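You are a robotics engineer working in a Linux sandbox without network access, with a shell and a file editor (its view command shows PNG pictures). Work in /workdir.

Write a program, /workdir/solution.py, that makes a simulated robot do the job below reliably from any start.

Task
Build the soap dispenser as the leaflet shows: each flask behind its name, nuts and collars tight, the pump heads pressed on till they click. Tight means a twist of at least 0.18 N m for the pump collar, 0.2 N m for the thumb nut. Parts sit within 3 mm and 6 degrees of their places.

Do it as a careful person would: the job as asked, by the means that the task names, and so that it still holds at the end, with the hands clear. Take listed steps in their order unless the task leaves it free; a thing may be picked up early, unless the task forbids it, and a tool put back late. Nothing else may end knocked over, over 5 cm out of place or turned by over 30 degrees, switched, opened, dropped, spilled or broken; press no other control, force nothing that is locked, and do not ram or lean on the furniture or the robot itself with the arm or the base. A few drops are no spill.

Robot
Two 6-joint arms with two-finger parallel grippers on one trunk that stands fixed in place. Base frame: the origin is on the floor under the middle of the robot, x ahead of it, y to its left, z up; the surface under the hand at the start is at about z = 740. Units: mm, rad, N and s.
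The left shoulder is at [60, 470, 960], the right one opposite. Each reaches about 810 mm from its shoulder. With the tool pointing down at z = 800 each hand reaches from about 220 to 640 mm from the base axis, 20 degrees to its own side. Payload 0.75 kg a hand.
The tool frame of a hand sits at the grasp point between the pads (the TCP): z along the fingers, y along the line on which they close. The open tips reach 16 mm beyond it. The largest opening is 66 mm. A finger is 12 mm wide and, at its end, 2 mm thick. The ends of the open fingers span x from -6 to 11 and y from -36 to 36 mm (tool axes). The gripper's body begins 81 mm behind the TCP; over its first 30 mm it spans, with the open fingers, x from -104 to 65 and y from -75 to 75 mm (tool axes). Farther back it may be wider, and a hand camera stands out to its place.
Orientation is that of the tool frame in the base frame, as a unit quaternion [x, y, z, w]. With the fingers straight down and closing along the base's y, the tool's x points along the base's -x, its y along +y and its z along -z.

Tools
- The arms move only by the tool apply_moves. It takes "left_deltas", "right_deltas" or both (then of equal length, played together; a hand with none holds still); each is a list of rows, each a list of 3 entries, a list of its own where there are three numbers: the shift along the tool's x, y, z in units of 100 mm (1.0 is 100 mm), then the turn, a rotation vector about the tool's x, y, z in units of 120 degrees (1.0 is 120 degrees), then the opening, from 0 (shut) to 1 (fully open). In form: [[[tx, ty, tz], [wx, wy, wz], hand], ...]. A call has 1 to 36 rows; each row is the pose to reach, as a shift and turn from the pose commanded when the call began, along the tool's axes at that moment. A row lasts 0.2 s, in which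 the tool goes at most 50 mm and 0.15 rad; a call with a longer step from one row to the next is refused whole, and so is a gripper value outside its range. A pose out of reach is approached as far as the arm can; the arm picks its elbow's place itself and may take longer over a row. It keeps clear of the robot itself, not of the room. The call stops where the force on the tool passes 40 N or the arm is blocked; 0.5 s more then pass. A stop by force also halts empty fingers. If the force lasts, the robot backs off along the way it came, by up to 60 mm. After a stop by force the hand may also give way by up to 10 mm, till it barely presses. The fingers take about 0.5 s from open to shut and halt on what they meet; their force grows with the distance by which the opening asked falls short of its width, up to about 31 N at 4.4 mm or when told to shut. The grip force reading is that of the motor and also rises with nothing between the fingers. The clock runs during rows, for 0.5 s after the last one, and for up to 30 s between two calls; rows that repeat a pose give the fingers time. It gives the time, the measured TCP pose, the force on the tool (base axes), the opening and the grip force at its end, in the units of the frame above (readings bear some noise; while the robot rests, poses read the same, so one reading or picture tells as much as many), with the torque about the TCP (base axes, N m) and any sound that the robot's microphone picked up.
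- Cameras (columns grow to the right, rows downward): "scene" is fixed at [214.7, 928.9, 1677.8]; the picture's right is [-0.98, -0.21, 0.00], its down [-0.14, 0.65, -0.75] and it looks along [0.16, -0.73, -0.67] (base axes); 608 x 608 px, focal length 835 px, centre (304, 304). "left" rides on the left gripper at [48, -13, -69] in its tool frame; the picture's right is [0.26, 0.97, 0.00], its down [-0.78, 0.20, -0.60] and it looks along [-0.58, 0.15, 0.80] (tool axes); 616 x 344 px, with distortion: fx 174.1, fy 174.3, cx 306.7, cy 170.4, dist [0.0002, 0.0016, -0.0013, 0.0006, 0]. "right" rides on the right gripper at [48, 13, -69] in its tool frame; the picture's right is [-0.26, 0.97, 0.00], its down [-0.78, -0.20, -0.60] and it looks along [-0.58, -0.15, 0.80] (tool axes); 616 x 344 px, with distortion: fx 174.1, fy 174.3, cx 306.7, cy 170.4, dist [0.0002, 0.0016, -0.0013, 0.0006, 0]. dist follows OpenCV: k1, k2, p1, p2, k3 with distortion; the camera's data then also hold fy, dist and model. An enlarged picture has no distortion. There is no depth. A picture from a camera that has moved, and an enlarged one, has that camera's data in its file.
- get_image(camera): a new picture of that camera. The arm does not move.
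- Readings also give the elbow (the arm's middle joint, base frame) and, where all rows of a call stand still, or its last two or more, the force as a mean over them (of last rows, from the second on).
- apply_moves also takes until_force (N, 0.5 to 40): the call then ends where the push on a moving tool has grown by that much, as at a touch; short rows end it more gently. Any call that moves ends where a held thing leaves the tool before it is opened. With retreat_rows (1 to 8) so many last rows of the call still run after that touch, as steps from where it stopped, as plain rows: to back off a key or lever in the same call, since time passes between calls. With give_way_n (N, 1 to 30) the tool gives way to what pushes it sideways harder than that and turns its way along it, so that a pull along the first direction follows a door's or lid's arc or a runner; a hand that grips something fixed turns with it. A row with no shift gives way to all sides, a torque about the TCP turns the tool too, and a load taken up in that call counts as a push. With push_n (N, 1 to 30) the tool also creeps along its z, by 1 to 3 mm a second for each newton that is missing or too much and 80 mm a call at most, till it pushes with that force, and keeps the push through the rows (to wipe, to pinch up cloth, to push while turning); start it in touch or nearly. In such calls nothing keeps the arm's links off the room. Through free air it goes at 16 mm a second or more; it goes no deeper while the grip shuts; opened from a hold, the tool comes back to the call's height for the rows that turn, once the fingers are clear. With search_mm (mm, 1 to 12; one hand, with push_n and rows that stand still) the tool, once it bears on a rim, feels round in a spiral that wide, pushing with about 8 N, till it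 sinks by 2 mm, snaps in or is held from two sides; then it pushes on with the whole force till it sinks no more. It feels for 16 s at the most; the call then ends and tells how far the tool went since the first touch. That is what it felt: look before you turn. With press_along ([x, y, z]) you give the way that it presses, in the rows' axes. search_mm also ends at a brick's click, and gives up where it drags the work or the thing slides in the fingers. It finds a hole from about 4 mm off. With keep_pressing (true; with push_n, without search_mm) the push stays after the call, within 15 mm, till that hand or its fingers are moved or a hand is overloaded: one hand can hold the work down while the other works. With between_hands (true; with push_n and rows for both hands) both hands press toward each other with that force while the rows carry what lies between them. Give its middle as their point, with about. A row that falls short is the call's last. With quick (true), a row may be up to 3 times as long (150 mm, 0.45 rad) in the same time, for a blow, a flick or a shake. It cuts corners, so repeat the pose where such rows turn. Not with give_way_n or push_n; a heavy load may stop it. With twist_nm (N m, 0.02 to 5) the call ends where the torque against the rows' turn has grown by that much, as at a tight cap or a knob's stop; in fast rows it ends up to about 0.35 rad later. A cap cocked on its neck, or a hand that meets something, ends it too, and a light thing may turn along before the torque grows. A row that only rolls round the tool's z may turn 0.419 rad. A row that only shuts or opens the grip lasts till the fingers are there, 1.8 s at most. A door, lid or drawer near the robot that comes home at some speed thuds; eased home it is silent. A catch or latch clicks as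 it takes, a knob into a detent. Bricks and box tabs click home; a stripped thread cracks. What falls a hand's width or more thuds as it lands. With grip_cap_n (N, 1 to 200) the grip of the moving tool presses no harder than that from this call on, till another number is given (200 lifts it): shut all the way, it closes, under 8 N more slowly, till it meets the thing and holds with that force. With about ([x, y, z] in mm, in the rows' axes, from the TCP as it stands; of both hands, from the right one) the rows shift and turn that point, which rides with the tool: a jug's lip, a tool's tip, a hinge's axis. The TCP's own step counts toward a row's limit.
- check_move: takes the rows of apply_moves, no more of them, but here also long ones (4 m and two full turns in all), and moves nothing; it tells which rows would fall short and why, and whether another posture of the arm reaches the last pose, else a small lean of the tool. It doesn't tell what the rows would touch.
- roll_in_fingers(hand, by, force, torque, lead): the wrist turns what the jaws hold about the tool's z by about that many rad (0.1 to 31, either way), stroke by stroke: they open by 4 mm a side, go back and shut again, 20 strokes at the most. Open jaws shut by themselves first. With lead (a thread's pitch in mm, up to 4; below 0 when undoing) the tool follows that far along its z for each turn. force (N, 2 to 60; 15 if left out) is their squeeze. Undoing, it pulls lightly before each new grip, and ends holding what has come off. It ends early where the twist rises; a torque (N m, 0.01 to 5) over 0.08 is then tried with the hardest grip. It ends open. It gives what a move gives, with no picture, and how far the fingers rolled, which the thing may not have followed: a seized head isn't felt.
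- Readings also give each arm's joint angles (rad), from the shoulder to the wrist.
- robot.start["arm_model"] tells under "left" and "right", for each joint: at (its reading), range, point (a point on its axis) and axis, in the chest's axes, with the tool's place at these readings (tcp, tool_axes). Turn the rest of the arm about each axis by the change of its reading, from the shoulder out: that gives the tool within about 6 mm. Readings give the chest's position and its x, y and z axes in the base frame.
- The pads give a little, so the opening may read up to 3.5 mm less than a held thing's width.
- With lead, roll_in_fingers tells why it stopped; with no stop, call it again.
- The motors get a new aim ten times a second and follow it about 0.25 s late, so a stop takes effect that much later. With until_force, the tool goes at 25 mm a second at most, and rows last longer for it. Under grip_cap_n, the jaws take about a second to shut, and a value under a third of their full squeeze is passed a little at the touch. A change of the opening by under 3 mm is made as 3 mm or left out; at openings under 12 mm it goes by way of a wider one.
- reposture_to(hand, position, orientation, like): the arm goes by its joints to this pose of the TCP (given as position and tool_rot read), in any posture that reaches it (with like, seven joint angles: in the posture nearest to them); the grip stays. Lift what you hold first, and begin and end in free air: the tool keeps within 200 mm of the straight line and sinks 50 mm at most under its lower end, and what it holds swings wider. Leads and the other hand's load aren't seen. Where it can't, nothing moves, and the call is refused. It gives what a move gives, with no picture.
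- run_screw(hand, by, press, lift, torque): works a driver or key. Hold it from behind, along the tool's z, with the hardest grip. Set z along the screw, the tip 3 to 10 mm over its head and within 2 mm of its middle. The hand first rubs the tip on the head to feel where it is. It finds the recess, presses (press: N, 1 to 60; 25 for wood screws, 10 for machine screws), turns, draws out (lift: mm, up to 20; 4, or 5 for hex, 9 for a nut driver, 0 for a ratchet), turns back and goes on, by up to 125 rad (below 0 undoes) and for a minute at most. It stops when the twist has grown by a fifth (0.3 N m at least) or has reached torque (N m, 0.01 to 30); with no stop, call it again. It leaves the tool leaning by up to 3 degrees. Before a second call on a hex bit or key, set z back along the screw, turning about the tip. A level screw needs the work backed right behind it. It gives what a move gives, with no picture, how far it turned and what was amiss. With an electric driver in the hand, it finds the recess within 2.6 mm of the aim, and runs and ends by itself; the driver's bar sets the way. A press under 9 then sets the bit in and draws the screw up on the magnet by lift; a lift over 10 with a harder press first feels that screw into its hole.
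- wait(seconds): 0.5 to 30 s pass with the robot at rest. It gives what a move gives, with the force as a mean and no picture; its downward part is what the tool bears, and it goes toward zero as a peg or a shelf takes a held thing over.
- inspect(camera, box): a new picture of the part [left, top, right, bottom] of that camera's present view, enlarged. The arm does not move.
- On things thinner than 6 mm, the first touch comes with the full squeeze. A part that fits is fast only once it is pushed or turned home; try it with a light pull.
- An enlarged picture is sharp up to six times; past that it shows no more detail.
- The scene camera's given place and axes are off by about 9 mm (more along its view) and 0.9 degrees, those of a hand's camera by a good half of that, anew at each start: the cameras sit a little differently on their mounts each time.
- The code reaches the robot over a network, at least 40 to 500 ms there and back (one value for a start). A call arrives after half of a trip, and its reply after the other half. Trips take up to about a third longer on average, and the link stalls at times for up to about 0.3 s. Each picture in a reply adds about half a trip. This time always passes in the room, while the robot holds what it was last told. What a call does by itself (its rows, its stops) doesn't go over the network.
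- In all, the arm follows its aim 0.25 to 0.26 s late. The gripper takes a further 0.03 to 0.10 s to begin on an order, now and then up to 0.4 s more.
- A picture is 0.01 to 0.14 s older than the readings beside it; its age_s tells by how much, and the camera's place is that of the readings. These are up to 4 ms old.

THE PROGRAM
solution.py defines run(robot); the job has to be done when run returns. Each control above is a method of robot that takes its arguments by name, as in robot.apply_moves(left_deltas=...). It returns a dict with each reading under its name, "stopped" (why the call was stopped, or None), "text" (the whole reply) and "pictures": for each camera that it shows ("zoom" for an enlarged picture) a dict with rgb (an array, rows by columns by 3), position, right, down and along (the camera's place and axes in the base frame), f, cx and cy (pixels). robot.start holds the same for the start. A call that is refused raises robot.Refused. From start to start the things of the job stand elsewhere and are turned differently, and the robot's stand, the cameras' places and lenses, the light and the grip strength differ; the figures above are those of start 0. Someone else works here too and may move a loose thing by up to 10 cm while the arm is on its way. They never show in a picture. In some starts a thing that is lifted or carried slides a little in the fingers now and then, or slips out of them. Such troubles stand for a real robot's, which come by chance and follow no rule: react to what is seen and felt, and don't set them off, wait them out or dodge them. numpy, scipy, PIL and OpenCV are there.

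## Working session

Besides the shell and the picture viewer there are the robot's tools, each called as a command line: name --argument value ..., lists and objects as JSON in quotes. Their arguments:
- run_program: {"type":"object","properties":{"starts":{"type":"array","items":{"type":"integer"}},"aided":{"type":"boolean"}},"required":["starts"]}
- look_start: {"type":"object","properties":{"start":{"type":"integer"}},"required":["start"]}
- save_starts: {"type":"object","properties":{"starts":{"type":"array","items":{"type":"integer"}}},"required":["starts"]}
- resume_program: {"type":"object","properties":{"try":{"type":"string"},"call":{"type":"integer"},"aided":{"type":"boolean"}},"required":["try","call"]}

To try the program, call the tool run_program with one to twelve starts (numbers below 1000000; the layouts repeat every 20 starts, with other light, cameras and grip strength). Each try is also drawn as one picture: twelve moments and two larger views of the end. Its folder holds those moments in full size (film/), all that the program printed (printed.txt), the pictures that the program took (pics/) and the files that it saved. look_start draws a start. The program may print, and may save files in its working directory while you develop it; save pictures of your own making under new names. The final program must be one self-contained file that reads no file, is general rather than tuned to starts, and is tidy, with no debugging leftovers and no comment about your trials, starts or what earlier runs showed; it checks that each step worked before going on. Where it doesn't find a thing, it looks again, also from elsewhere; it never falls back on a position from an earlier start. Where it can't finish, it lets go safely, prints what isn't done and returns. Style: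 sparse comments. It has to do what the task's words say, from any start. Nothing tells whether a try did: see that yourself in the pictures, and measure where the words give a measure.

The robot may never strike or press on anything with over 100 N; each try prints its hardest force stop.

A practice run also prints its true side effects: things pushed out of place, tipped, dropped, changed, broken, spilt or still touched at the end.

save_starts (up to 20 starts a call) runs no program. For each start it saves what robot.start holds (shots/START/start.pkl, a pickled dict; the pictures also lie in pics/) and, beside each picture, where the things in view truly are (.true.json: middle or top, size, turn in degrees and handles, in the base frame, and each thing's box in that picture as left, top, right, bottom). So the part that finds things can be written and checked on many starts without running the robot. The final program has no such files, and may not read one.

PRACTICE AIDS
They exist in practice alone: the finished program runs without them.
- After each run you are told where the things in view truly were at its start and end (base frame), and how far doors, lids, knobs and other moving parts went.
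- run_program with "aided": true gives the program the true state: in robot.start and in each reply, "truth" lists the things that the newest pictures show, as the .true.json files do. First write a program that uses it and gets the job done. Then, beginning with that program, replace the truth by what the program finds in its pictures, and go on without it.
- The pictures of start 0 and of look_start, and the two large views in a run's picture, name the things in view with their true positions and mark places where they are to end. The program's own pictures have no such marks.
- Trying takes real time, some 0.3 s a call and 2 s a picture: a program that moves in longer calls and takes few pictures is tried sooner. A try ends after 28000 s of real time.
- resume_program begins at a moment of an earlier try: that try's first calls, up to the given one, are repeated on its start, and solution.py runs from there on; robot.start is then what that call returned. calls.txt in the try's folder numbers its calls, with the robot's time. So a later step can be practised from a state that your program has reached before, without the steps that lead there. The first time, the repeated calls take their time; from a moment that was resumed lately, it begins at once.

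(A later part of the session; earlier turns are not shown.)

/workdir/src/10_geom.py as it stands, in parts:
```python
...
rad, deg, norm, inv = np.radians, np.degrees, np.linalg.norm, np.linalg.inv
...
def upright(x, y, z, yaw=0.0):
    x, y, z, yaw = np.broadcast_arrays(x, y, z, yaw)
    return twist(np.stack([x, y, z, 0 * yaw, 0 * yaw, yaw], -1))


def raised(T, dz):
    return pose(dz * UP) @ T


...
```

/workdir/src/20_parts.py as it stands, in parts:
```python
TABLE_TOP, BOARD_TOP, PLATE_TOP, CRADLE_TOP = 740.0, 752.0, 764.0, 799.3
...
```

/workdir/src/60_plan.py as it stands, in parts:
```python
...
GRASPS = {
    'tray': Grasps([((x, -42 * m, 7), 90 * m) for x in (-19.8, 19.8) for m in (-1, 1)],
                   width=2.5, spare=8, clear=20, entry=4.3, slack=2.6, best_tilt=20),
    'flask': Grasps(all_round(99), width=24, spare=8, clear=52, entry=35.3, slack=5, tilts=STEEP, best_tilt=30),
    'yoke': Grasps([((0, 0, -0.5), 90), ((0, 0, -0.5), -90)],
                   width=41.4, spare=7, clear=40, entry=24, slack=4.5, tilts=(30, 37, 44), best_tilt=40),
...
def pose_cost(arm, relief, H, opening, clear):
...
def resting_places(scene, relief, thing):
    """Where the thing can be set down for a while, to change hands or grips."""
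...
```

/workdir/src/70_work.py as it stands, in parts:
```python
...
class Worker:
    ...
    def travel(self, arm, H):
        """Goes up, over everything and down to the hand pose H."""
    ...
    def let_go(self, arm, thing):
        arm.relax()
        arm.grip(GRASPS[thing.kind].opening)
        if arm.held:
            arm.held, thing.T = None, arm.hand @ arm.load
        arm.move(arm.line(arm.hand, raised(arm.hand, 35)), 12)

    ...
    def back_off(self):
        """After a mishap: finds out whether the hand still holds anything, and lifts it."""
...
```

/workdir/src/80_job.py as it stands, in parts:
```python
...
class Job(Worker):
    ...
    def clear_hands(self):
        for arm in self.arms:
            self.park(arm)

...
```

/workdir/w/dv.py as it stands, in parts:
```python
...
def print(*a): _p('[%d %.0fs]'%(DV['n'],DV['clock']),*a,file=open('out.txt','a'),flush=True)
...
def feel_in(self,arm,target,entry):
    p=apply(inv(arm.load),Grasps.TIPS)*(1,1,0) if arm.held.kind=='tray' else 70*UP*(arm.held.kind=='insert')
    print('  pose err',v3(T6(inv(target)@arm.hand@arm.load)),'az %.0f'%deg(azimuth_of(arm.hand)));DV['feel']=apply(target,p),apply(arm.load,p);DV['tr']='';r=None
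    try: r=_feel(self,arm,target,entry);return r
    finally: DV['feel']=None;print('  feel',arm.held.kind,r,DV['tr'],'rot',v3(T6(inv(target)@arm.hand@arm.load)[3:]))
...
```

```bash
cd /workdir && cat src/50_scene.py src/60_plan.py
```

```text
# Seeing the board

FINE = (2.5, 1.5, 1.0, 0.6, 0.4)
COARSE = (6, 5, 4, 3, 2) + FINE
SCATTER = np.random.default_rng(0).normal(size=(600, 6))

# Ranges of lightness, red over green and green over blue, as logarithms relative to the board.
TONES = {'shampoo flask': ((-1.6, -0.7, 0.25), (0.4, -0.15, 1.3)),
         'body wash flask': ((-1.6, 0.33, 0.35), (0.4, 0.9, 1.5)),
         'lotion flask': ((-0.45, 0.02, -0.03), (1.2, 0.2, 0.18)),
         'nut': ((-1.0, 0.0, 0.14), (1.5, 0.45, 1.3)),
         'tray': ((-2.0, -0.03, -0.12), (-0.2, 0.2, 0.1)),
         'head': ((-2.0, -0.06, -0.12), (-0.12, 0.2, 0.1)),
         'yoke': ((-0.4, -0.02, -0.12), (1.5, 0.2, 0.1)),
         'collar': ((-1.0, -0.08, -0.15), (1.5, 0.18, 0.14)),
         'insert': ((-0.6, -0.05, -0.08), (1.5, 0.22, 0.2))}
PERIODS = {'tray': np.pi, 'yoke': np.pi, 'flask': np.pi / 2, 'head': 2 * np.pi}


class Thing:
    """A part of the kit. T is None while it is held or not found; a landmark sits at a known place."""

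    def __init__(self, kind, name=None, T=None):
        self.kind, self.name, self.T = kind, name or kind, T
        self.placed, self.landmark = False, T is not None
        self.shape, self.period = SHAPES[kind], PERIODS.get(kind)
        self.skin = self.shape.skin(3.0)
        self.middle = np.array([0, 0, self.skin[:, 2].mean()])
        self.radius = norm(self.skin[:, :2], axis=1).max()
        self.core = np.random.default_rng(0).choice(self.middle + 0.7 * (self.skin - self.middle), 40, replace=False)

    def likeness(self, tones, view, candidates):
        """The share of the thing that has its colour, at each pose in the camera's frame."""
        low, high = TONES[self.name]
        like = np.all((tones > low) & (tones < high), axis=2)
        uv = view.project(apply(candidates, self.core))
        ok = view.inside(uv, 0)
        u, v = np.moveaxis(np.where(ok[..., None], uv + 0.5, 0).astype(int), 2, 0)
        return (like[v, u] & ok).mean(1)


class Relief:
    """The height of what stands at each place."""
    CELL, CORNER, SIZE = 1.5, np.array([-420.0, -540.0]), (440, 720)

    def __init__(self, skins):
        points = np.vstack(skins)
        tops = np.zeros(self.SIZE, np.float32)
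        np.maximum.at(tops, self.cells(points), points[:, 2])
        self.tops = {0: cv2.morphologyEx(tops, cv2.MORPH_CLOSE, np.ones((5, 5), np.uint8))}

    def cells(self, points):
        index = np.round((points[..., :2] - self.CORNER) / self.CELL).astype(int)
        return tuple(index[..., k].clip(0, self.SIZE[k] - 1) for k in (0, 1))

    def height(self, points, margin):
        """The highest top within margin of each point."""
        if margin not in self.tops:
            size = 2 * round(margin / self.CELL) + 1
            self.tops[margin] = cv2.dilate(self.tops[0], cv2.getStructuringElement(cv2.MORPH_ELLIPSE, (size, size)))
        return self.tops[margin][self.cells(points)]


def calibrate_mount(arm, view):
    """Finds where the camera sits on the hand from the fingers in its picture."""
    shape, T = fingers(arm.width), inv(arm.mount)
    candidates = T @ twist(grid(*[span(11, 1.5)] * 3, [0], [0], [0]))
    T = candidates[rate(view, shape, T, [], candidates, 1.5).argmax()]
    return fit([view], shape, T, [], np.eye(4), [5, 5, 5, 0.02, 0.02, 0.02], (4, 3) + FINE)


def best_fit(views, shape, T, others, frame, spread, enough=0.82):
    """Fits from T and from the likeliest poses round it, until one fit finds enough edges."""
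    spread = spread if np.ndim(spread) == 2 else np.diag(np.square(spread))
    best = fit(views, shape, T, others, frame, spread, FINE)
    if best.share < enough:
        candidates = frame @ twist(SCATTER @ np.linalg.cholesky(spread).T) @ inv(frame) @ T
        score = sum(rate(view, shape, T, others, candidates, 1.3 if view.f < 260 else 2.5) for view in views)
        for C in candidates[np.argsort(-score)[:3]]:
            best = max(best, fit(views, shape, C, others, frame, spread, FINE[1:], T), key=lambda seen: seen.share)
    return best


class Scene:
    def __init__(self):
        self.things = [Thing('tray'), *[Thing('flask', name) for name in FLASKS], Thing('yoke', T=YOKE_REST),
                       *[Thing('insert', T=T) for T in RACK_PLACES],
                       *[Thing(kind) for kind in 2 * ['nut'] + 3 * ['head'] + 3 * ['collar']]]

    def standing(self, but=()):
        return [thing for thing in self.things if thing.T is not None and thing not in but]

    def loose(self, name):
        return [thing for thing in self.things if thing.name == name and not thing.placed]

    def relief(self, but=()):
        return Relief([FIXED_SKIN] + [apply(thing.T, thing.skin) for thing in self.standing(but)])

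    def landmarks(self):
        fixed = [(shape, np.eye(4)) for shape in (BASE, RACK, BOARD)]
        return Group(fixed + [(thing.shape, thing.T) for thing in self.things if thing.landmark])

    def blockers(self, arm, thing=None):
        """What may hide the thing, or else the landmarks, from the arm's camera."""
        to_camera, hand = inv(arm.camera), inv(arm.mount)
        others = [(fingers(arm.width), hand, 1.0)]
        if arm.held not in (None, thing):
            others.append((arm.held.shape, hand @ arm.load, 1.0))
        if thing:
            others += [(shape, to_camera, -0.25) for shape in (BASE, RACK)]
        return others + [(other.shape, to_camera @ other.T, -0.25 if other.landmark else 0.5)
                         for other in self.standing([thing]) if thing or not other.landmark]

    @staticmethod
    def noise(arm, seen):
        """The covariance of a sighting, in the hand's frame."""
        R, p = arm.mount[:3, :3], arm.mount[:3, 3]
        to_hand = np.block([[R, np.cross(p, R.T).T], [np.zeros((3, 3)), R]])
        return to_hand @ (4 * seen.cov + np.diag([0.15] * 3 + [0.001] * 3) ** 2) @ to_hand.T

    def take_in(self, arm, seen):
        arm.calibration.update(arm.q, inv(arm.mount @ seen.T), self.noise(arm, seen))

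    def locate(self, arm, views):
        """Searches the pictures for the stand, wherever it is."""
        group, T, others = self.landmarks(), inv(arm.camera), self.blockers(arm)
        candidates = T @ twist(grid(span(140, 7), span(160, 7), [0], [0], [0], span(rad(16), rad(4))))
        score = rate(views[0], group, T, others, candidates, 2.5)
        tries = []
        for _ in range(6):
            C = candidates[score.argmax()]
            tries.append(fit(views, group, C, others, np.eye(4), [25, 25, 25, 0.07, 0.07, 0.07], COARSE))
            score[norm(candidates[:, :3, 3] - C[:3, 3], axis=1) < 15] = -1
        return max(tries, key=lambda seen: seen.share)

    def sight(self, arm, views):
        """Fits the stand near where it is expected and, if that works, refines the calibration."""
        group, T, others = self.landmarks(), inv(arm.camera), self.blockers(arm)
        spread = 2 * arm.calibration.spread(arm.q) + np.diag([0.7, 0.7, 0.7, 0.002, 0.002, 0.002]) ** 2
        seen = best_fit(views, group, T, others, inv(arm.mount), spread)
        seen = fit(views, group, seen.T, others, np.eye(4), [4, 4, 4, 0.015, 0.015, 0.015], FINE[-2:], T)
        miss = untwist(arm.mount @ seen.T @ arm.hand)
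        likely = miss @ inv(spread + self.noise(arm, seen)) @ miss < 16
        good = seen.count > 80 and seen.share > 0.62 if likely else seen.count > 150 and seen.share > 0.82
        if good:
            self.take_in(arm, seen)
        return good

    def match(self, arm, views, thing, T, frame, spread):
        """Fits a thing near T. All poses, the fit's too, are in the board's frame."""
        to_camera = inv(arm.camera)
        seen = best_fit(views, thing.shape, to_camera @ T, self.blockers(arm, thing), to_camera @ frame, spread, 0.88)
        seen.T = arm.camera @ seen.T
        return seen

    def match_resting(self, arm, views, thing, T, shift=3.0, height=1.2, lean=0.004):
        turn = 0.15 if thing.kind == 'head' else 0.7 * shift / thing.radius if thing.period else 0.001
        return self.match(arm, views, thing, T, pose(T[:3, 3]), [shift, shift, height, lean, lean, turn])

    def visible(self, arm, view, points):
        X = apply(inv(arm.camera), points)
        shown = view.inside(view.project(X)) & (X[:, 2] > 30)
        shown[shown] = ~fingers(arm.width).hides(arm.mount[:3, 3], apply(arm.mount, X[shown]), 1.0)
        return shown

    def tones(self, arm, view):
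        board = grid(np.arange(-235, 70, 10), span(330, 10), [BOARD_TOP])
        uv = view.project(apply(inv(arm.camera), board[self.visible(arm, view, board)])).astype(int)
        level = np.log(view.tone - 37)
        level -= np.median(level[uv[:, 1], uv[:, 0]] if len(uv) > 20 else level.reshape(-1, 3), axis=0)
        return np.dstack([level.mean(2), level[..., 0] - level[..., 1], level[..., 1] - level[..., 2]])

    def candidates(self, arm, views, thing):
        """The likeliest poses of the thing among the free places that the first view shows."""
        view, to_camera, tones = views[0], inv(arm.camera), self.tones(arm, views[0])
        step = 3.0 if thing.radius < 20 else 4.0
        spots = grid(np.arange(-280, 120, step), span(420, step))
        spots = np.c_[spots, floor_at(*spots.T)]
        spots = spots[self.visible(arm, view, spots + thing.middle)]
        spots = spots[self.relief([thing]).height(spots, 6) < BOARD_TOP]
        found = []
        for yaw in np.arange(0, thing.period, 7 / thing.radius) if thing.period else [0.0]:
            poses = upright(*spots.T, yaw)
            like = thing.likeness(tones, view, to_camera @ poses)
            poses, like = poses[like > 0.45], like[like > 0.45]
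            cells = np.unique(np.round(poses[:, :2, 3] / 90), axis=0, return_inverse=True)[1].ravel()
            for cell in np.unique(cells):
                here = np.flatnonzero(cells == cell)
                C = to_camera @ poses[here]
                score = rate(view, thing.shape, C[len(C) // 2], [], C, 1.3, 90) + 0.1 * like[here]
                found += [(score[k], poses[here[k]]) for k in np.argsort(-score)[:12]]
        distinct = []
        for _, T in sorted(found, key=lambda entry: -entry[0]):
            if len(distinct) < 4 and all(np.abs(apply(T, thing.core) - apply(U, thing.core)).max() > 9 for U in distinct):
                distinct.append(T)
        return distinct


# Planning

class Grasps:
    """How a kind of part is handled.

    grips lists where the fingertips close on it, with the azimuth; poses are the hand's, by tilt and grip.
    Heights count from its seat: it is free at clear, meets a rim at entry and may be let go below slack.
    """
    TIPS = np.array([2.0, 0.0, 16.0])

    def __init__(self, grips, width, spare, clear, entry, slack, tilts=(10, 20, 30, 37, 44), best_tilt=35):
        self.width, self.opening, self.least = width, width + 2 * spare, max(width - 4.5, 0.8)
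        self.clear, self.entry, self.slack = clear, entry, slack
        self.poses = np.array([[aim(point, rad(azimuth), rad(tilt), self.TIPS) for point, azimuth in grips] for tilt in tilts])
        self.bias = ((np.array(tilts)[:, None] - best_tilt) / 25.0) ** 2


def all_round(z):
    return [((0, 0, z), azimuth) for azimuth in range(0, 360, 10)]


DETOUR_COST = 2.5
STEEP = (10, 20, 30, 37, 44, 52, 60)
GRASPS = {
    'tray': Grasps([((x, -42 * m, 7), 90 * m) for x in (-19.8, 19.8) for m in (-1, 1)],
                   width=2.5, spare=8, clear=20, entry=4.3, slack=2.6, best_tilt=20),
    'flask': Grasps(all_round(99), width=24, spare=8, clear=52, entry=35.3, slack=5, tilts=STEEP, best_tilt=30),
    'yoke': Grasps([((0, 0, -0.5), 90), ((0, 0, -0.5), -90)],
                   width=41.4, spare=7, clear=40, entry=24, slack=4.5, tilts=(30, 37, 44), best_tilt=40),
    'nut': Grasps(all_round(6), width=26.3, spare=6, clear=24, entry=7.1, slack=3),
    'insert': Grasps(all_round(106.5), width=13.9, spare=8, clear=115, entry=36, slack=5, tilts=STEEP),
    'collar': Grasps(all_round(6), width=33.4, spare=5, clear=32, entry=11, slack=2.8),
    'head': Grasps([grip for grip in all_round(12) if abs(grip[1] % 180 - 90) > 50],
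                   width=24.9, spare=6, clear=28, entry=10.4, slack=2.8)}


def reach_cost(arm, H):
    q = arm.calibration.joints(H)
    cost = (np.maximum(1.0 - q[..., 2], 0) / 0.4) ** 2 + (q[..., 3] / 1.3) ** 2 + (np.maximum(0.6 - q[..., 4], 0) / 0.3) ** 2
    return np.where(np.all((q > LOW_LIMITS) & (q < HIGH_LIMITS), axis=-1), cost, np.inf)


def room_cost(relief, H, opening, floor=BOARD_TOP):
    """A cost for how near the hand comes to things at each pose and on its way straight up."""
    skin = hand_skin(opening)
    points = apply(H, skin)
    points[..., 2] -= 0.8 + 0.04 * (16 - skin[:, 2])
    cost = np.where(points[..., 2].min(1) < floor, np.inf, 0.0)
    for margin, penalty in ((1.5, np.inf), (3, 3.0), (6, 1.5), (9, 0.8), (15, 0.4)):
        cost[np.any(points[..., 2] < relief.height(points, margin), axis=1)] += penalty
    return cost


def pose_cost(arm, relief, H, opening, clear):
    flat = H.reshape(-1, 4, 4)
    cost = np.maximum(reach_cost(arm, flat), reach_cost(arm, raised(flat, clear)))
    free = np.isfinite(cost)
    if free.any():
        cost[free] += room_cost(relief, flat[free], opening)
    return cost.reshape(H.shape[:-2])


class Move:
    """One arm takes a thing with the hand at grasp, in the thing's frame, and sets it down at target."""

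    def __init__(self, cost, thing=None, arm=None, grasp=None, target=None):
        self.cost, self.thing, self.arm, self.grasp, self.target = cost, thing, arm, grasp, target
        self.direct = True


def plan_move(arm, relief, thing, source, target):
    grasps = GRASPS[thing.kind]
    taking = pose_cost(arm, relief, source @ grasps.poses, grasps.opening, grasps.clear) + grasps.bias
    if not np.isfinite(taking).any():
        return Move(np.inf)
    if thing.period is None:
        setting = pose_cost(arm, relief, target @ grasps.poses, grasps.opening, grasps.clear)
        tilt = np.argmin(taking.min(1) + setting.min(1))
        take, put = taking[tilt].argmin(), setting[tilt].argmin()
        return Move(taking[tilt, take] + setting[tilt, put], thing, arm, grasps.poses[tilt, take],
                    target @ upright(0, 0, 0, rad(10) * (put - take)))
    moves = []
    for yaw in np.arange(0, 6.28, thing.period):
        turned = target @ upright(0, 0, 0, yaw)
        cost = taking + pose_cost(arm, relief, turned @ grasps.poses, grasps.opening, grasps.clear)
        moves.append(Move(cost.min(), thing, arm, grasps.poses[np.unravel_index(cost.argmin(), cost.shape)], turned))
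    return min(moves, key=lambda move: move.cost)


def resting_places(scene, relief, thing):
    """Where the thing can be set down for a while, to change hands or grips."""
    if thing.kind == 'insert':
        seats = [upright(0, y, INSERT_SEAT) for y in POCKETS]
        return [T for T in seats if all(norm((T - other.T)[:3, 3]) > 10 for other in scene.standing() if other.kind == 'insert')]
    yaws = np.arange(0, thing.period, np.pi / 4) if thing.period else [0.0]
    places = [upright(x, y, BOARD_TOP, yaw) for x, y, yaw in grid((-190, -140), (-130, -40, 40, 130), yaws)]
    return [T for T in places if relief.height(apply(T, thing.skin), 15).max() < BOARD_TOP]


def plan(scene, arms, thing, target):
    """The first move on the cheapest way to the target."""
    relief = scene.relief([thing])

    def best(source, end):
        return min((plan_move(arm, relief, thing, source, end) for arm in arms), key=lambda move: move.cost)

    move = best(thing.T, target)
    if move.cost > DETOUR_COST + 0.5:
        places = [T for T in resting_places(scene, relief, thing) if norm((T - target)[:3, 3]) > 10]
        for rest, T in sorted(((best(T, target).cost + DETOUR_COST, T) for T in places), key=lambda entry: entry[0]):
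            if rest >= move.cost:
                break
            first = best(thing.T, T)
            first.cost, first.direct = first.cost + rest, False
            move = min(move, first, key=lambda option: option.cost)
    return move


def plan_strokes(scene, arms, thing, seat):
    """The grasp from which a clockwise stroke goes best, with the angle of that stroke."""
    relief, grasps, options = scene.relief([thing]), GRASPS[thing.kind], []
    for arm in arms:
        cost = pose_cost(arm, relief, seat @ grasps.poses, grasps.opening, 10) + 0.5 * grasps.bias
        worst = cost
        for steps in range(1, 13):
            worst = np.maximum(worst, np.roll(cost, steps, axis=1))
            grasp = grasps.poses[np.unravel_index(worst.argmin(), worst.shape)]
            options.append((Move(worst.min() + 25 / steps, thing, arm, grasp, seat), rad(10) * steps))
    return min(options, key=lambda option: option[0].cost)
```

```bash
cd /workdir && cat src/70_work.py
```

```text
# Handling parts

LEFT_KINDS, RIGHT_KINDS = ('tray', 'flask'), ('nut', 'head', 'collar')
SNUG, TIGHT = 0.15, 0.28


class Worker:
    """The two arms and what they know of the board."""

    def __init__(self, robot):
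        self.scene = Scene()
        self.arms = self.left, self.right = Arm(robot, 'left'), Arm(robot, 'right')
        self.active = None

    def use(self, arm):
        """Clears the other arm out of the way."""
        if self.active is not arm:
            self.park(self.right if arm is self.left else self.left)
            self.active = arm

    def park(self, arm):
        q = arm.chain.inverse(aim((330, -480 * arm.chain.sign, 1050), 0, 0))
        if np.abs(arm.q - q).max() > 0.1:
            self.travel(arm, arm.calibration.hand(q))

    def travel(self, arm, H):
        """Goes up, over everything and down to the hand pose H."""
        relief, start = self.scene.relief(), arm.hand
        skin = hand_skin(max(arm.width, arm.opening))[::3]
        if arm.held:
            skin = np.vstack([skin, apply(arm.load, arm.held.skin)])
        tall = any(thing.kind == 'flask' and not thing.placed and thing is not arm.held for thing in self.scene.things)
        floor = NECK_TOP if tall else 780
        for level in range(780, 1200, 15):
            ends = [raised(T, max(0, level - apply(T, skin)[:, 2].min())) for T in (start, H)]
            over = np.linspace(arm.joints(ends[0]), arm.joints(ends[1]), 25)
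            points = apply(np.array([arm.calibration.hand(q) for q in over]), skin)
            if np.all(points[..., 2] > np.maximum(relief.height(points, 24), floor) + 22):
                break
        up, down = arm.line(start, ends[0]), arm.line(ends[1], H)
        rows = arm.rows(up + [over[-1]] + down, 32)
        arm.play(rows)

    def look(self, arm, points):
        """Pictures of the whole view and of the points, after which the calibration is fresh."""
        views = [arm.picture(), arm.picture(points)]
        self.scene.sight(arm, views)
        return views

    def view_from(self, arm, spot, azimuth, tilt, distance):
        """Turns the camera on a spot; azimuth counts from straight ahead toward the other arm."""
        self.use(arm)
        arm.opening = FULL_WIDTH
        anchor = arm.mount[:3, 3] * (1, 0, 1) + distance * np.array([-0.24, 0, 0.97])
        self.travel(arm, aim(spot, arm.chain.sign * rad(azimuth), rad(tilt), anchor))

    def calibrate(self, arm):
        """Finds the stand, the camera's place on the hand and the joints' offsets."""
        scene, side = self.scene, -arm.chain.sign
        for spot in ((-40, 0, 770), (-80, 60 * side, 770), (0, -30 * side, 790)):
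            self.view_from(arm, spot, 25, 20, 370)
            views = [arm.picture(), arm.picture(grid((-160, 80), (-200, 200), [770]))]
            mount = calibrate_mount(arm, views[0])
            if mount.share > 0.75:
                arm.mount = inv(mount.T)
                seen = scene.locate(arm, views)
                if seen.share > 0.66 and seen.count > 500:
                    scene.take_in(arm, seen)
                    break
        else:
            return False
        for spot, azimuth, tilt, distance in (((-20, 0, 790), 45, 35, 260), ((-20, 60 * side, 790), 5, 35, 260),
                                              ((-130, 0, 760), 20, 8, 310)):
            self.view_from(arm, spot, azimuth, tilt, distance)
            self.look(arm, np.array(spot) + grid((-90, 90), (-120, 120), [0]))
        return True

    def survey(self, arm, spot, azimuth, tilt, wanted):
        """Checks the loose things in view, and searches for the missing ones of the wanted kinds."""
        scene = self.scene
        self.view_from(arm, spot, azimuth, tilt, 310)
        views = self.look(arm, np.array(spot) + grid((-110, 110), (-130, 130), [0]))
        for thing in scene.standing():
            if not thing.placed and scene.visible(arm, views[0], apply(thing.T, thing.core)).all():
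                seen = scene.match_resting(arm, views, thing, thing.T, 2.0)
                if seen.share < 0.7 and seen.count > 0:
                    seen = self.examine(arm, thing, thing.T)
                    if seen.share < 0.55 and seen.count > 0:
                        thing.T, thing.landmark = None, False
        missed = set()
        for thing in scene.things:
            if thing.T is None and thing.kind in wanted and thing.name not in missed:
                for T in scene.candidates(arm, views, thing):
                    seen = self.examine(arm, thing, T)
                    if seen.share > 0.7 and seen.count > 60:
                        thing.T = upright(*seen.T[:2, 3], T[2, 3], yaw_of(seen.T))
                        break
                else:
                    missed.add(thing.name)

    def examine(self, arm, thing, T):
        return self.scene.match_resting(arm, [arm.picture(apply(T, thing.skin))], thing, T)

    def find(self, name):
        """Looks from one place after another until loose things of this name have been seen."""
        wanted = self.scene.loose(name)
        kind = wanted[0].kind
        near = [(arm, (-130, -240 * arm.chain.sign, 760), 10, 8) for arm in self.arms]
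        far = [(arm, (-20, -245 * arm.chain.sign, 790), 10, 18) for arm in self.arms]
        middle = [(arm, (-150, -30 * arm.chain.sign, 760), 25, 10) for arm in self.arms]
        aslant = [(arm, (-60, -280 * arm.chain.sign, 770), 50, 10) for arm in self.arms]
        places = (far + near if kind in ('flask', 'insert') else near + far) + middle + aslant
        known = [thing.T[:2, 3] for thing in wanted if thing.T is not None]
        if known:
            places.sort(key=lambda place: norm(place[1][:2] - np.mean(known, axis=0)))
        else:
            places.sort(key=lambda place: (place[0] is self.left) != (kind in LEFT_KINDS))
        for arm, spot, azimuth, tilt in places:
            self.survey(arm, spot, azimuth, tilt, (LEFT_KINDS if arm is self.left else RIGHT_KINDS) + (kind,))
            found = [thing for thing in wanted if thing.T is not None]
            if found:
                return found
        raise Trouble(f'no {name} was found')

    def reach_for(self, move):
        """Brings the open fingers round the thing."""
        arm, thing, grasps = move.arm, move.thing, GRASPS[move.thing.kind]
        self.use(arm)
        arm.opening = grasps.opening
        over = min(thing.skin[:, 2].max() - apply(move.grasp, Grasps.TIPS)[2] + 6, 25)
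        self.travel(arm, raised(thing.T @ move.grasp, over + 32))
        for close in (False, True):
            views = self.look(arm, apply(thing.T, thing.skin))
            seen = self.scene.match_resting(arm, views, thing, thing.T, 2.0 if close else 3.0)
            if seen.share < 0.6 or seen.count < 40:
                thing.T, thing.landmark = None, False
                raise Trouble(f'the {thing.name} is not where it was')
            thing.T = seen.T if lean_of(thing.T) > 0.03 else upright(*seen.T[:3, 3], yaw_of(seen.T))
            if not close:
                arm.move(arm.line(arm.hand, raised(thing.T @ move.grasp, over)), 10)
        arm.lower(Grasps.TIPS, apply(thing.T @ move.grasp, Grasps.TIPS), 1.0)

    @staticmethod
    def clasp(arm, thing):
        grasps = GRASPS[thing.kind]
        arm.grip(0)
        if not grasps.least < arm.width < grasps.width + 1.5:
            arm.grip(grasps.opening)
            raise Trouble(f'the fingers missed the {thing.name}')

    def take(self, move):
        arm, thing = move.arm, move.thing
        self.reach_for(move)
        miss = inv(arm.hand) @ thing.T @ move.grasp
        self.clasp(arm, thing)
        centred = pose(apply(miss, Grasps.TIPS) * (1, 0, 1), rot_y(rotvec(miss[:3, :3])[1])) @ pose(-Grasps.TIPS)
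        arm.held, arm.load, arm.clicked = thing, centred @ inv(move.grasp), False
        thing.T, thing.landmark = None, False

    def check_load(self, arm):
        """Sees how the thing sits in the fingers, where it may have slid."""
        thing = arm.held
        views = self.look(arm, apply(arm.hand @ arm.load, thing.skin))
        side = np.array([0.3, 0.004]) if thing.kind == 'tray' else np.array([1, 0.02])
        fits = []
        for shift, turn in ((2, 0.05), (6, 0.2)):
            spread = [shift, side[0], shift, side[1], turn, side[1]]
            fits.append(self.scene.match(arm, views, thing, arm.hand @ arm.load, arm.hand @ pose(Grasps.TIPS), spread))
            if fits[0].share > 0.72:
                break
        seen = max(fits, key=lambda seen: seen.share)
        if seen.share < 0.5:
            raise Trouble(f'the {thing.name} has slipped')
        arm.load = inv(arm.hand) @ seen.T

    def hover(self, arm, target):
        """Takes the held thing over the target and lines it up."""
        height = GRASPS[arm.held.kind].clear
        self.travel(arm, raised(target @ inv(arm.load), height + 14))
        self.check_load(arm)
        arm.move(arm.line(arm.hand, raised(target @ inv(arm.load), height)), 8)
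        self.check_load(arm)
        if arm.held.period:
            arm.turn_to(target @ inv(arm.load), Grasps.TIPS, 1.5)

    @staticmethod
    def sink(arm, point, goal, entry, patience):
        """Lowers a point of the hand toward the goal until it goes no further; gives its height."""
        error, idle = apply(arm.hand, point) - goal, 0.0
        for _ in range(40):
            down = np.clip(0.5 * error[2], 2.2, 7) if error[2] < entry - 8 else 2.2
            arm.shift(np.r_[-0.65 * error[:2], -down])
            before, error = error, apply(arm.hand, point) - goal
            idle = idle + down if before[2] - error[2] < 0.2 * down else 0.0
            if idle > (4 if error[2] < 2 else patience) or error[2] < -3:
                break
        return error[2]

    @staticmethod
    def wiggle(arm, point):
        """Slides a blocked thing round in widening loops; tells whether it has dropped."""
        start, out = apply(arm.hand, point), arm.outward()
        across, offset = np.cross(UP, out), np.zeros(3)
        for k, size in enumerate((3, 4, 5, 6, 7, 8, 9.5, 11)):
            angles = np.linspace(0, 3 * np.pi, 13)[1:] + k * np.pi
            loop = np.outer(size * np.cos(angles), across) + np.outer((0.8 + 0.3 * size) * np.sin(angles), out)
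            arm.shift(*(loop - offset))
            offset, moved = loop[-1], apply(arm.hand, point) - start
            if moved[2] < -1.8 or abs(moved @ across) > 4:
                break
        arm.shift(-offset)
        return apply(arm.hand, point)[2] < start[2] - 1.8

    def feel_in(self, arm, target, entry):
        """Lowers the held thing by feel; tells whether it went home."""
        kind, slack = arm.held.kind, GRASPS[arm.held.kind].slack
        lead = apply(inv(arm.load), Grasps.TIPS) * (1, 1, 0) if kind == 'tray' else 70 * UP * (kind == 'insert')
        point, goal = apply(arm.load, lead), apply(target, lead)
        # The tray goes in with its gripped corner well inside the rails and is then drawn against them.
        corner = np.sign(goal - target[:3, 3]) * (1, 1, 0) * (kind == 'tray' and entry > 0)
        arm.lower(point, goal - 1.2 * corner, entry + 3)
        height = self.sink(arm, point, goal - 1.2 * corner, entry, 4)
        for _ in range(4):
            if height < slack or not entry or not self.wiggle(arm, point):
                break
            height = self.sink(arm, point, goal - 1.2 * corner, entry, 11)
        if height < slack and corner.any():
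            for _ in range(5):
                arm.shift(0.55 * (goal + 3 * corner - apply(arm.hand, point)) * (1, 1, 0) - 0.5 * UP)
        return height < slack

    def let_go(self, arm, thing):
        arm.relax()
        arm.grip(GRASPS[thing.kind].opening)
        if arm.held:
            arm.held, thing.T = None, arm.hand @ arm.load
        arm.move(arm.line(arm.hand, raised(arm.hand, 35)), 12)

    def set_down(self, move):
        arm, kind = move.arm, move.thing.kind
        for _ in range(3):
            self.hover(arm, move.target)
            if self.feel_in(arm, move.target, GRASPS[kind].entry if move.direct or kind == 'insert' else 0):
                return True
        return False

    def sits(self, arm, thing, seat):
        """Looks where the thing has come to rest, if need be from a second place; tells whether that is the seat."""
        left = thing.T
        for afar in (False, True):
            if afar:
                self.view_from(arm, apply(seat, thing.middle), 25, 25, 170 + thing.radius)
            views = self.look(arm, np.vstack([apply(T, thing.skin) for T in (seat, left)]))
            seen = self.scene.match_resting(arm, views, thing, seat, 1.5, 1.0)
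            if seen.share < 0.85:
                other = self.scene.match_resting(arm, views, thing, left, 3.0, 3.0, 0.06)
                seen = other if other.share > seen.share + 0.08 else seen
            thing.T = seen.T if seen.share > 0.55 and seen.count > 30 else None
            off = inv(seat) @ seen.T
            if thing.T is not None and np.abs(off[:2, 3]).max() < 2.6 and off[2, 3] < 2.6 and lean_of(off) < 0.04:
                thing.T = upright(*seen.T[:2, 3], seat[2, 3], yaw_of(seen.T))
                return True
        return False

    def back_off(self):
        """After a mishap: finds out whether the hand still holds anything, and lifts it."""
        arm = self.active
        if arm.held:
            arm.grip(0)
            if arm.width < GRASPS[arm.held.kind].least:
                arm.held = None
        if not arm.held:
            arm.grip(min(max(arm.width + 10, arm.opening), FULL_WIDTH))
        arm.move(arm.line(arm.hand, raised(arm.hand, 35)), 12)

    def screw(self, thing, seat, turns):
        """Turns a nut or collar down, stroke by stroke, until it withstands the tightening twist."""
        move, stroke = plan_strokes(self.scene, self.arms, thing, seat)
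        arm, grasps = move.arm, GRASPS[thing.kind]
        if arm is None or not np.isfinite(move.cost):
            raise Trouble(f'no hand can turn the {thing.name}')
        thing.T = pose(thing.T[:3, 3])
        self.reach_for(move)
        turned, snug = 0.0, False
        while turned < 2 * np.pi * turns:
            self.clasp(arm, thing)
            H, axis = thing.T @ move.grasp, thing.T[:3, 3]
            angle, rate_of_turn, limit = (min(stroke, 0.8), 0.05, TIGHT) if snug else (stroke, 0.14, SNUG)
            stopped = not arm.move(arm.arc(raised(H, -3), axis, -angle), turn=rate_of_turn, twist_nm=limit)
            if stopped and snug:
                break
            angle = wrap(azimuth_of(H) - azimuth_of(arm.hand))
            turned, snug = turned + max(angle, 0.3), stopped
            if stopped:
                arm.relax()
            rows = [arm.command] + arm.rows(arm.arc(about(axis, upright(0, 0, 0, -angle)) @ H, axis, angle), turn=0.14)
            arm.play(rows, [grasps.opening] * len(rows))
            seen = self.scene.match_resting(arm, [arm.picture(apply(thing.T, thing.skin))], thing, thing.T, 1.0, 2.0)
            if seen.share > 0.6:
                thing.T = pose(seen.T[:3, 3])
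        self.let_go(arm, thing)
        return turned < 2 * np.pi * turns

    @staticmethod
    def press(arm):
        """Presses the held head straight down, harder and harder until it clicks."""
        rest, push = arm.q + arm.lead(arm.q, np.zeros(6)), arm.strain(arm.load[:3, 3], -UP)
        for force in (8, 14, 19, 23, 27, 31, 35):
            if arm.clicked:
                break
            arm.play([rest + (force - 2) * push, rest + force * push])
        arm.play([rest + part * force * push for part in (0.7, 0.4, 0.1)])
        return arm.clicked
```

```bash
cd /workdir && cat src/80_job.py w/dv.py w/build.py
```

```text
# The job

NUT_START, NUT_SEAT, COLLAR_START, COLLAR_SEAT, HEAD_SEAT = 865.0, 859.1, 872.9, 866.9, 898.6
MIDDLE_FIRST = (1, 0, 2)


class Job(Worker):
    def __init__(self, robot):
        super().__init__(robot)
        self.mishaps = Trouble, robot.Refused
        self.seats = {}

    def persist(self, attempt, tries, failure):
        """Repeats an attempt until it succeeds."""
        troubled = False
        for _ in range(tries):
            try:
                if troubled:
                    self.back_off()
                troubled = False
                if attempt():
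                    return
            except self.mishaps as mishap:
                troubled = True
                print('Trying again:', mishap)
        raise Trouble(failure)

    def put(self, name, seat):
        """Brings a loose part of this name to the seat; a head is pressed on as well."""
        move = None

        def attempt():
            nonlocal move
            if not self.active.held:
                choices = [move.thing] if move and move.thing.T is not None else self.find(name)
                move = min((plan(self.scene, self.arms, thing, seat) for thing in choices), key=lambda m: m.cost)
                if not np.isfinite(move.cost):
                    move = None
                    raise Trouble(f'no hand can take the {name}')
                self.take(move)
            arm, thing = move.arm, move.thing
            home = self.set_down(move)
            fast = thing.kind != 'head' or move.direct and home and self.press(arm)
            self.let_go(arm, thing)
            return self.sits(arm, thing, move.target) and move.direct and fast

        self.persist(attempt, 8, f'the {name} did not go into its place')
        thing = move.thing
        thing.placed, thing.landmark = True, thing.kind in ('flask', 'yoke')
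        self.seats[thing] = move.target
        return thing

    def tighten(self, thing, height, turns):
        seat = upright(*thing.T[:2, 3], height)

        def attempt():
            if thing.T is None:
                thing.T = seat
            tight = self.screw(thing, seat, turns + 2)
            for arm in self.arms:
                arm.calibration.loosen(1.0)
            return self.sits(self.active, thing, seat) and tight

        self.persist(attempt, 4, f'the {thing.name} did not get tight')
        self.seats[thing] = seat

    def point_spout(self, head):
        """Turns a head that does not point over the tray."""
        seat = self.seats[head]

        def attempt():
            if head.T is None:
                head.T = seat
            elif abs(yaw_of(head.T)) < rad(2.5):
                return True
            relief = self.scene.relief([head])
            move = min((plan_move(arm, relief, head, head.T, seat) for arm in self.arms), key=lambda m: m.cost)
            self.reach_for(move)
            arm, aligned = move.arm, about(head.T[:3, 3], upright(0, 0, 0, -yaw_of(head.T))) @ move.arm.hand
            self.clasp(arm, head)
            arm.turn_to(aligned, Grasps.TIPS)
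            self.let_go(arm, head)
            return self.sits(arm, head, seat) and abs(yaw_of(head.T)) < rad(3.5)

        self.persist(attempt, 3, 'a spout does not point over the tray')

    def placed(self, kind):
        """The parts of this kind on the stand, from left to right."""
        return sorted((thing for thing in self.seats if thing.kind == kind), key=lambda thing: -self.seats[thing][1, 3])

    def find_stand(self):
        for arm in (self.right, self.left):
            self.persist(lambda: self.calibrate(arm), 2, f'the {arm.side} camera did not find the stand')

    def set_tray(self):
        self.put('tray', upright(TRAY_X, 0, PLATE_TOP))

    def set_flasks(self):
        for name, y in zip(FLASKS, POCKETS):
            self.put(name, upright(0, y, PLATE_TOP))

    def set_yoke(self):
        x, y = 0.7 * np.mean([flask.T[:2, 3] for flask in self.placed('flask')], axis=0)
        self.put('yoke', upright(x, y, POST_TOP))

    def screw_nuts(self):
        for y in STUDS:
            self.tighten(self.put('nut', upright(0, y, NUT_START)), NUT_SEAT, 6)

    def set_inserts(self):
        for flask in self.placed('flask'):
            self.put('insert', upright(*flask.T[:2, 3], INSERT_SEAT))

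    def screw_collars(self):
        for k in MIDDLE_FIRST:
            necks = self.placed('flask')[k], self.placed('insert')[k]
            x, y = np.mean([thing.T[:2, 3] for thing in necks], axis=0)
            self.tighten(self.put('collar', upright(x, y, COLLAR_START)), COLLAR_SEAT, 3)

    def press_heads(self):
        for k in MIDDLE_FIRST:
            self.point_spout(self.put('head', upright(*self.placed('collar')[k].T[:2, 3], HEAD_SEAT)))

    def clear_hands(self):
        for arm in self.arms:
            self.park(arm)

    def steps(self):
        return [('finding the stand', self.find_stand), ('the drip tray', self.set_tray), ('the flasks', self.set_flasks),
                ('the yoke', self.set_yoke), ('the thumb nuts', self.screw_nuts), ('the pump inserts', self.set_inserts),
                ('the collars', self.screw_collars), ('the pump heads', self.press_heads), ('clearing the hands', self.clear_hands)]
# development layer: logging, overlays, checkpoints
import pickle,time,base64,zlib,traceback
np.set_printoptions(precision=1,suppress=True,linewidth=200)
_p=print
DV=dict(n=0,clock=0,k=0,t0=time.time())
def print(*a): _p('[%d %.0fs]'%(DV['n'],DV['clock']),*a,file=open('out.txt','a'),flush=True)
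def T6(T): return untwist(T)*[1,1,1,57.3,57.3,57.3]
def v3(x): return ' '.join('%.1f'%a for a in x)
class Counting:
    def __init__(s,r): s.r=r;s.start=r.start;s.Refused=r.Refused
    def __getattr__(s,name):
        f=getattr(s.r,name)
        def g(**k):
            t0=time.time();rep=f(**k);DV[name]=DV.get(name,0)+time.time()-t0;DV['n']+=1;DV['clock']=rep.get('clock',DV['clock'])
            if 'truth' in rep: DV['truth']=rep['truth']
            t=rep.get('text','')
            if name!='inspect':
                open('calls.log','a').write('#%d %s %s\n%s\n'%(DV['n'],name,{a:(len(b) if 'deltas' in a else b) for a,b in k.items()},t))
            for l in t.split('\n'):
                if 'heard' in l or name!='inspect' and not l.startswith(('clock','left_','right_','chest')) and 'joints allow' not in l and l.strip(): print('   TEXT',l[:150])
            return rep
        return g
def overlay(view,shape,T,others,tag):
    im=(255*(view.rgb[:,:,::-1]/255.)**.7).astype('uint8').copy()
    P,D,n=seen_edges(shape,T,others)
    for u,v in np.round(view.outline(apply(T,P),D@T[:3,:3].T,n,4)[1]).astype(int): im[v,u:u+2]=(0,0,255)
    DV['k']+=1;cv2.imwrite('o%04d_%d_%s.jpg'%(DV['n'],DV['k']%10,tag),im,[1,85])
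_match=Scene.match
def match(self,arm,views,thing,T,frame,spread):
    seen=_match(self,arm,views,thing,T,frame,spread)
    if not DV.get('survey') or len(views)==1:
        print('  match',thing.name,'%.2f/%d'%(seen.share,seen.count),v3(T6(inv(frame)@seen.T@inv(T)@frame)),'@',v3(T[:3,3]))
        overlay(views[-1],thing.shape,inv(arm.camera)@seen.T,self.blockers(arm,thing),thing.kind)
    return seen
Scene.match=match
_sight=Scene.sight;_noise=Scene.noise
def noise(arm,seen): DV['seen']=seen;return _noise(arm,seen)
Scene.noise=staticmethod(noise)
def sight(self,arm,views):
    H=arm.hand;g=_sight(self,arm,views);s=DV['seen']
    print('  sight',arm.side,g,'%.2f/%d'%(s.share,s.count),v3(apply(arm.hand,(0,0,30))-apply(H,(0,0,30))),'|',v3(T6(arm.hand@inv(H))[3:]))
    if not g: overlay(views[0],self.landmarks(),s.T,self.blockers(arm),'bad')
    return g
Scene.sight=sight
def trace(cls,name,before=None,after=None):
    f=getattr(cls,name);static=isinstance(cls.__dict__.get(name),staticmethod)
    def g(*a,**k):
        b=a if static else a[1:]
        if before: print(name,before(*b))
        r=f(*a,**k)
        if after: print(name,'->',r,after(*b))
        return r
    setattr(cls,name,staticmethod(g) if static else g)
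def ft(A): return 'F %s T %s'%(v3(A.reply[A.side+'_ft_force']),A.reply[A.side+'_wrist_torque'])
trace(Worker,'reach_for',lambda m:'%s %s cost %.1f direct %s tilt %.0f az %.0f at %s'%(m.thing.name,m.arm.side,m.cost,m.direct,deg(np.arccos(-m.grasp[2,2])),deg(azimuth_of(m.thing.T@m.grasp)),v3(m.thing.T[:3,3])),
      lambda m:v3(apply(m.arm.hand,Grasps.TIPS)-apply(m.thing.T@m.grasp,Grasps.TIPS)))
trace(Worker,'take',None,lambda m:'width %.1f'%m.arm.width)
trace(Worker,'sits',None,lambda A,th,seat:'%s %s'%(th.name,'lost' if th.T is None else v3(T6(inv(seat)@th.T))))
trace(Worker,'press',None,lambda A:v3(T6(A.hand@A.load))+' '+ft(A))
trace(Worker,'back_off',lambda:'')
trace(Worker,'screw',None,lambda th,*a:th.name)
trace(Job,'put',lambda name,seat:'%s %s ========'%(name,v3(seat[:3,3])))
_survey=Worker.survey
def survey(self,arm,spot,*a):
    print('survey',arm.side,spot);DV['survey']=1
    try: _survey(self,arm,spot,*a)
    finally: DV['survey']=0
Worker.survey=survey
_feel=Worker.feel_in;_shift=Arm.shift;_move=Arm.move
def shift(self,*a):
    _shift(self,*a)
    if DV.get('feel') is not None: DV['tr']+='|'+'w'*(len(a)>1)+v3(apply(self.hand,DV['feel'][1])-DV['feel'][0])
Arm.shift=shift
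def move(self,*a,**k):
    a0=azimuth_of(self.hand);r=_move(self,*a,**k)
    if 'twist_nm' in k: print('  stroke',k['twist_nm'],r,'%.0f'%deg(wrap(a0-azimuth_of(self.hand))),'tips',v3(apply(self.hand,Grasps.TIPS)),ft(self),self.width)
    return r
Arm.move=move
def feel_in(self,arm,target,entry):
    p=apply(inv(arm.load),Grasps.TIPS)*(1,1,0) if arm.held.kind=='tray' else 70*UP*(arm.held.kind=='insert')
    print('  pose err',v3(T6(inv(target)@arm.hand@arm.load)),'az %.0f'%deg(azimuth_of(arm.hand)));DV['feel']=apply(target,p),apply(arm.load,p);DV['tr']='';r=None
    try: r=_feel(self,arm,target,entry);return r
    finally: DV['feel']=None;print('  feel',arm.held.kind,r,DV['tr'],'rot',v3(T6(inv(target)@arm.hand@arm.load)[3:]))
Worker.feel_in=feel_in
def checkpoint(W,tag):
    th=W.scene.things;ix=lambda t:None if t is None else th.index(t)
    st=dict(n=DV['n'],things=[{k:v for k,v in t.__dict__.items() if k in('T','placed','landmark')} for t in th],active=W.active and W.active.side,seats={ix(t):T for t,T in W.seats.items()},tag=tag,
      arms=[dict({k:getattr(A,k) for k in('command','opening','load','size','mount','q','width','clicked')},held=ix(A.held),cal={k:getattr(A.calibration,k) for k in('start','last','state','cov')},lens=(A.lens.f,A.lens.centre)) for A in W.arms])
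    pickle.dump(st,open('ck_%s.pkl'%tag,'wb'));print('CHECKPOINT',tag,DV['n'])
def worker(robot):
    robot=Counting(robot)
    if 'STATE' not in globals(): return Job(robot)
    st=pickle.loads(zlib.decompress(base64.b64decode(STATE)))
    st=min(st,key=lambda s:sum(np.abs(Chain(sd).forward(a['q'])[:3,3]-robot.start[sd+'_position']).max() for sd,a in zip(('left','right'),s['arms'])))
    W=Job.__new__(Job);W.scene=Scene();DV['n']=st['n'];W.arms=[];W.mishaps=Trouble,robot.Refused;DV['tag']=st['tag']
    W.seats={W.scene.things[i]:T for i,T in st['seats'].items()}
    for t,d in zip(W.scene.things,st['things']): t.__dict__.update(d)
    for side,d in zip(('left','right'),st['arms']):
        A=Arm.__new__(Arm);A.robot,A.side,A.chain=robot,side,Chain(side);A.__dict__.update(d)
        A.held=None if d['held'] is None else W.scene.things[d['held']]
        A.calibration=Calibration(A.chain,np.eye(4));A.calibration.__dict__.update(d['cal'])
        A.lens=View.__new__(View);A.lens.f,A.lens.centre=d['lens'];A.reply=robot.start;W.arms.append(A)
    W.left,W.right=W.arms;W.active=st['active'] and getattr(W,st['active']);return W
def steps(W,skip=()):
    S=W.steps();names=[f.__name__ for _,f in S]
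    for _,f in S[names.index(DV['tag'])+1 if 'tag' in DV else 0:]:
        if f.__name__ in skip: continue
        try: f()
        except Trouble as t:
            print('STEP FAILED',f.__name__,t)
            if W.active.held: W.let_go(W.active,W.active.held)
        checkpoint(W,f.__name__)
def main(W): steps(W)
def run(robot):
    try: main(worker(robot))
    except Exception: print(traceback.format_exc())
    print('END real %.0f'%(time.time()-DV['t0']),'moves %.0f pics %.0f'%(DV.get('apply_moves',0),DV.get('inspect',0)))
import glob,sys,base64,zlib,pickle
s=''.join(open(f).read() for f in sorted(glob.glob('/workdir/src/*.py')))
st=[pickle.load(open(f,'rb')) for f in sys.argv[1:] if f.endswith('.pkl')]
if st: s+='\nSTATE=%r\n'%base64.b64encode(zlib.compress(pickle.dumps(st)));print('calls',[a['n'] for a in st])
for f in sys.argv[1:]:
    if f.endswith('.py'): s+='\n\n'+open(f).read()
compile(s,'s','exec');open('/workdir/solution.py','w').write(s)
```

```bash
cd /workdir && cat > src/90_run.py <<'EOF'


def run(robot):
    job = Job(robot)
    steps = job.steps()
    for k, (_, step) in enumerate(steps):
        try:
            step()
        except job.mishaps as mishap:
            print('Giving up:', mishap)
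            print('Not done:', ', '.join(name for name, _ in steps[k:]))
            job.give_up()
            return
    print('The soap dispenser is built.')
EOF
python3 - <<'EOF'
import re
s=open('/workdir/src/80_job.py').read()
s=s.replace('''    def steps(self):''','''    def give_up(self):
        """Sets down what the hand still holds and takes both hands away."""
        arm = self.active
        try:
            self.back_off()
            if arm.held:
                thing = arm.held
                relief, grasp = self.scene.relief(), inv(arm.load)[None]
                places = resting_places(self.scene, relief, thing) or [upright(-170, 0, BOARD_TOP)]
                place = min(places, key=lambda T: pose_cost(arm, relief, T @ grasp, arm.width + 10, 20)[0])
                self.travel(arm, raised(place @ inv(arm.load), GRASPS[thing.kind].clear))
                self.feel_in(arm, place, 0)
                self.let_go(arm, thing)
            self.clear_hands()
        except self.mishaps as mishap:
            print('The hands are not clear:', mishap)

    def steps(self):''')
open('/workdir/src/80_job.py','w').write(s)
EOF
python3 w/build.py w/dv.py && cat w/mock.py | head -80
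```

```text
# offline smoke test of solution.py: perfect kinematic arm, vision stubbed. usage: mock.py layout
import sys,pickle,os,json,time
import numpy as np
lay=int(sys.argv[1]);os.makedirs('/tmp/mock',exist_ok=True);os.chdir('/tmp/mock');os.system('rm -f /tmp/mock/*')
L={};exec(open('/workdir/w/lib.py').read(),L)
exec(compile(open('/workdir/solution.py').read(),'solution.py','exec'))
st=pickle.load(open(f'/workdir/shots/{lay}/start.pkl','rb'));B=L['board0'](L['truth0'](lay));PARTS=L['named0'](lay)
class Mock:
    class Refused(Exception): pass
    def __init__(s):
        s.start=st;s.r=dict(st);s.t=0;s.tw=0;s.floor=None;s.want=20
        s.cmd={k:pose(st[k+'_position'],Rotation.from_quat(st[k+'_tool_rot']).as_matrix()) for k in('left','right')}
    def inspect(s,camera,box): s.t+=.15;return {'pictures':{'zoom':st['pictures'][camera]},'text':''}
    def apply_moves(s,**k):
        sd='left' if 'left_deltas' in k else 'right';rows=k[sd+'_deltas'];json.dumps(k);assert 1<=len(rows)<=36
        P=[np.eye(4)]+[twist(np.r_[np.array(r[0])*100,np.array(r[1])*rad(120)]) for r in rows]
        for a,b in zip(P,P[1:]):
            d=untwist(inv(a)@b);assert norm(d[:3])<=50 and norm(d[3:])<=.15,d
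        assert all(0<=r[2]<=1 for r in rows)
        T=s.cmd[sd]=s.cmd[sd]@P[-1];s.t+=.2*len(rows)+.7;r=s.r=dict(s.r);r['stopped']=None;r['text']='';r['clock']=s.t
        if s.floor: T=raised(T,max(0,s.floor(T)))
        if 'twist_nm' in k:
            s.tw+=1
            if s.tw%8 in(6,7,0): r['stopped']='twist';r['text']='twist'
        if 'push' in os.environ.get('M','')+'push' and getattr(s,'pushing',0): r['text']='heard: snap'
        r[sd+'_position']=list(T[:3,3]);r[sd+'_tool_rot']=list(Rotation.from_matrix(T[:3,:3]).as_quat());r[sd+'_grip_width']=max(66*rows[-1][2],s.want-1.5)
        return r
M=Mock()
def cal(self,arm):
    arm.calibration=Calibration(arm.chain,B);self.view_from(arm,(-40,0,770),25,20,370);return True
Worker.calibrate=cal
Scene.sight=lambda *a:True
Scene.match=lambda self,arm,views,thing,T,*a,**k:Fit(T,1.0,200,np.eye(6)*1e-4)
def sv(self,arm,spot,az,tilt,wanted):
    self.view_from(arm,spot,az,tilt,310)
    for t in self.scene.things:
        if t.T is None and t.kind in wanted and not any(a.held is t for a in self.arms):
            for i,(n,k,T) in enumerate(PARTS):
                if k==t.kind and (k!='flask' or n==t.name): t.T=T;PARTS.pop(i);break
Worker.survey=sv
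_tk=Worker.reach_for
def tk(self,m): M.want=GRASPS[m.thing.kind].width;M.pushing=0;return _tk(self,m)
Worker.reach_for=tk
_sk=Worker.sink
def sk(arm,point,goal,*a,**k):
    M.floor=lambda T:goal[2]-apply(T@HAND_IN_TOOL,point)[2]
    try: return _sk(arm,point,goal,*a,**k)
    finally: M.floor=None;M.cmd[arm.side]=arm.chain.forward(arm.q);arm.command=arm.q.copy()
Worker.sink=staticmethod(sk)
_st=Arm.strain
def stn(self,*a): M.pushing=1;return _st(self,*a)*0
Arm.strain=stn
t0=time.time();run(M);sys.stdout.write('sim %.0f s, cpu %.0f s\n'%(M.t,time.time()-t0))
if os.path.exists('out.txt'): os.system('grep -A25 Traceback out.txt; tail -%s out.txt | cut -c1-200'%(sys.argv[2] if len(sys.argv)>2 else 2))
```

```bash
cd /workdir && time python3 w/mock.py 3 3
```

```text
[1007 1163s]    TEXT heard: snap
[1007 1163s] CHECKPOINT clear_hands 1007
[1007 1163s] END real 24 moves 0 pics 0
sim 1163 s, cpu 24 s
real	0m25.786s
user	0m25.737s
sys	0m0.244s
```

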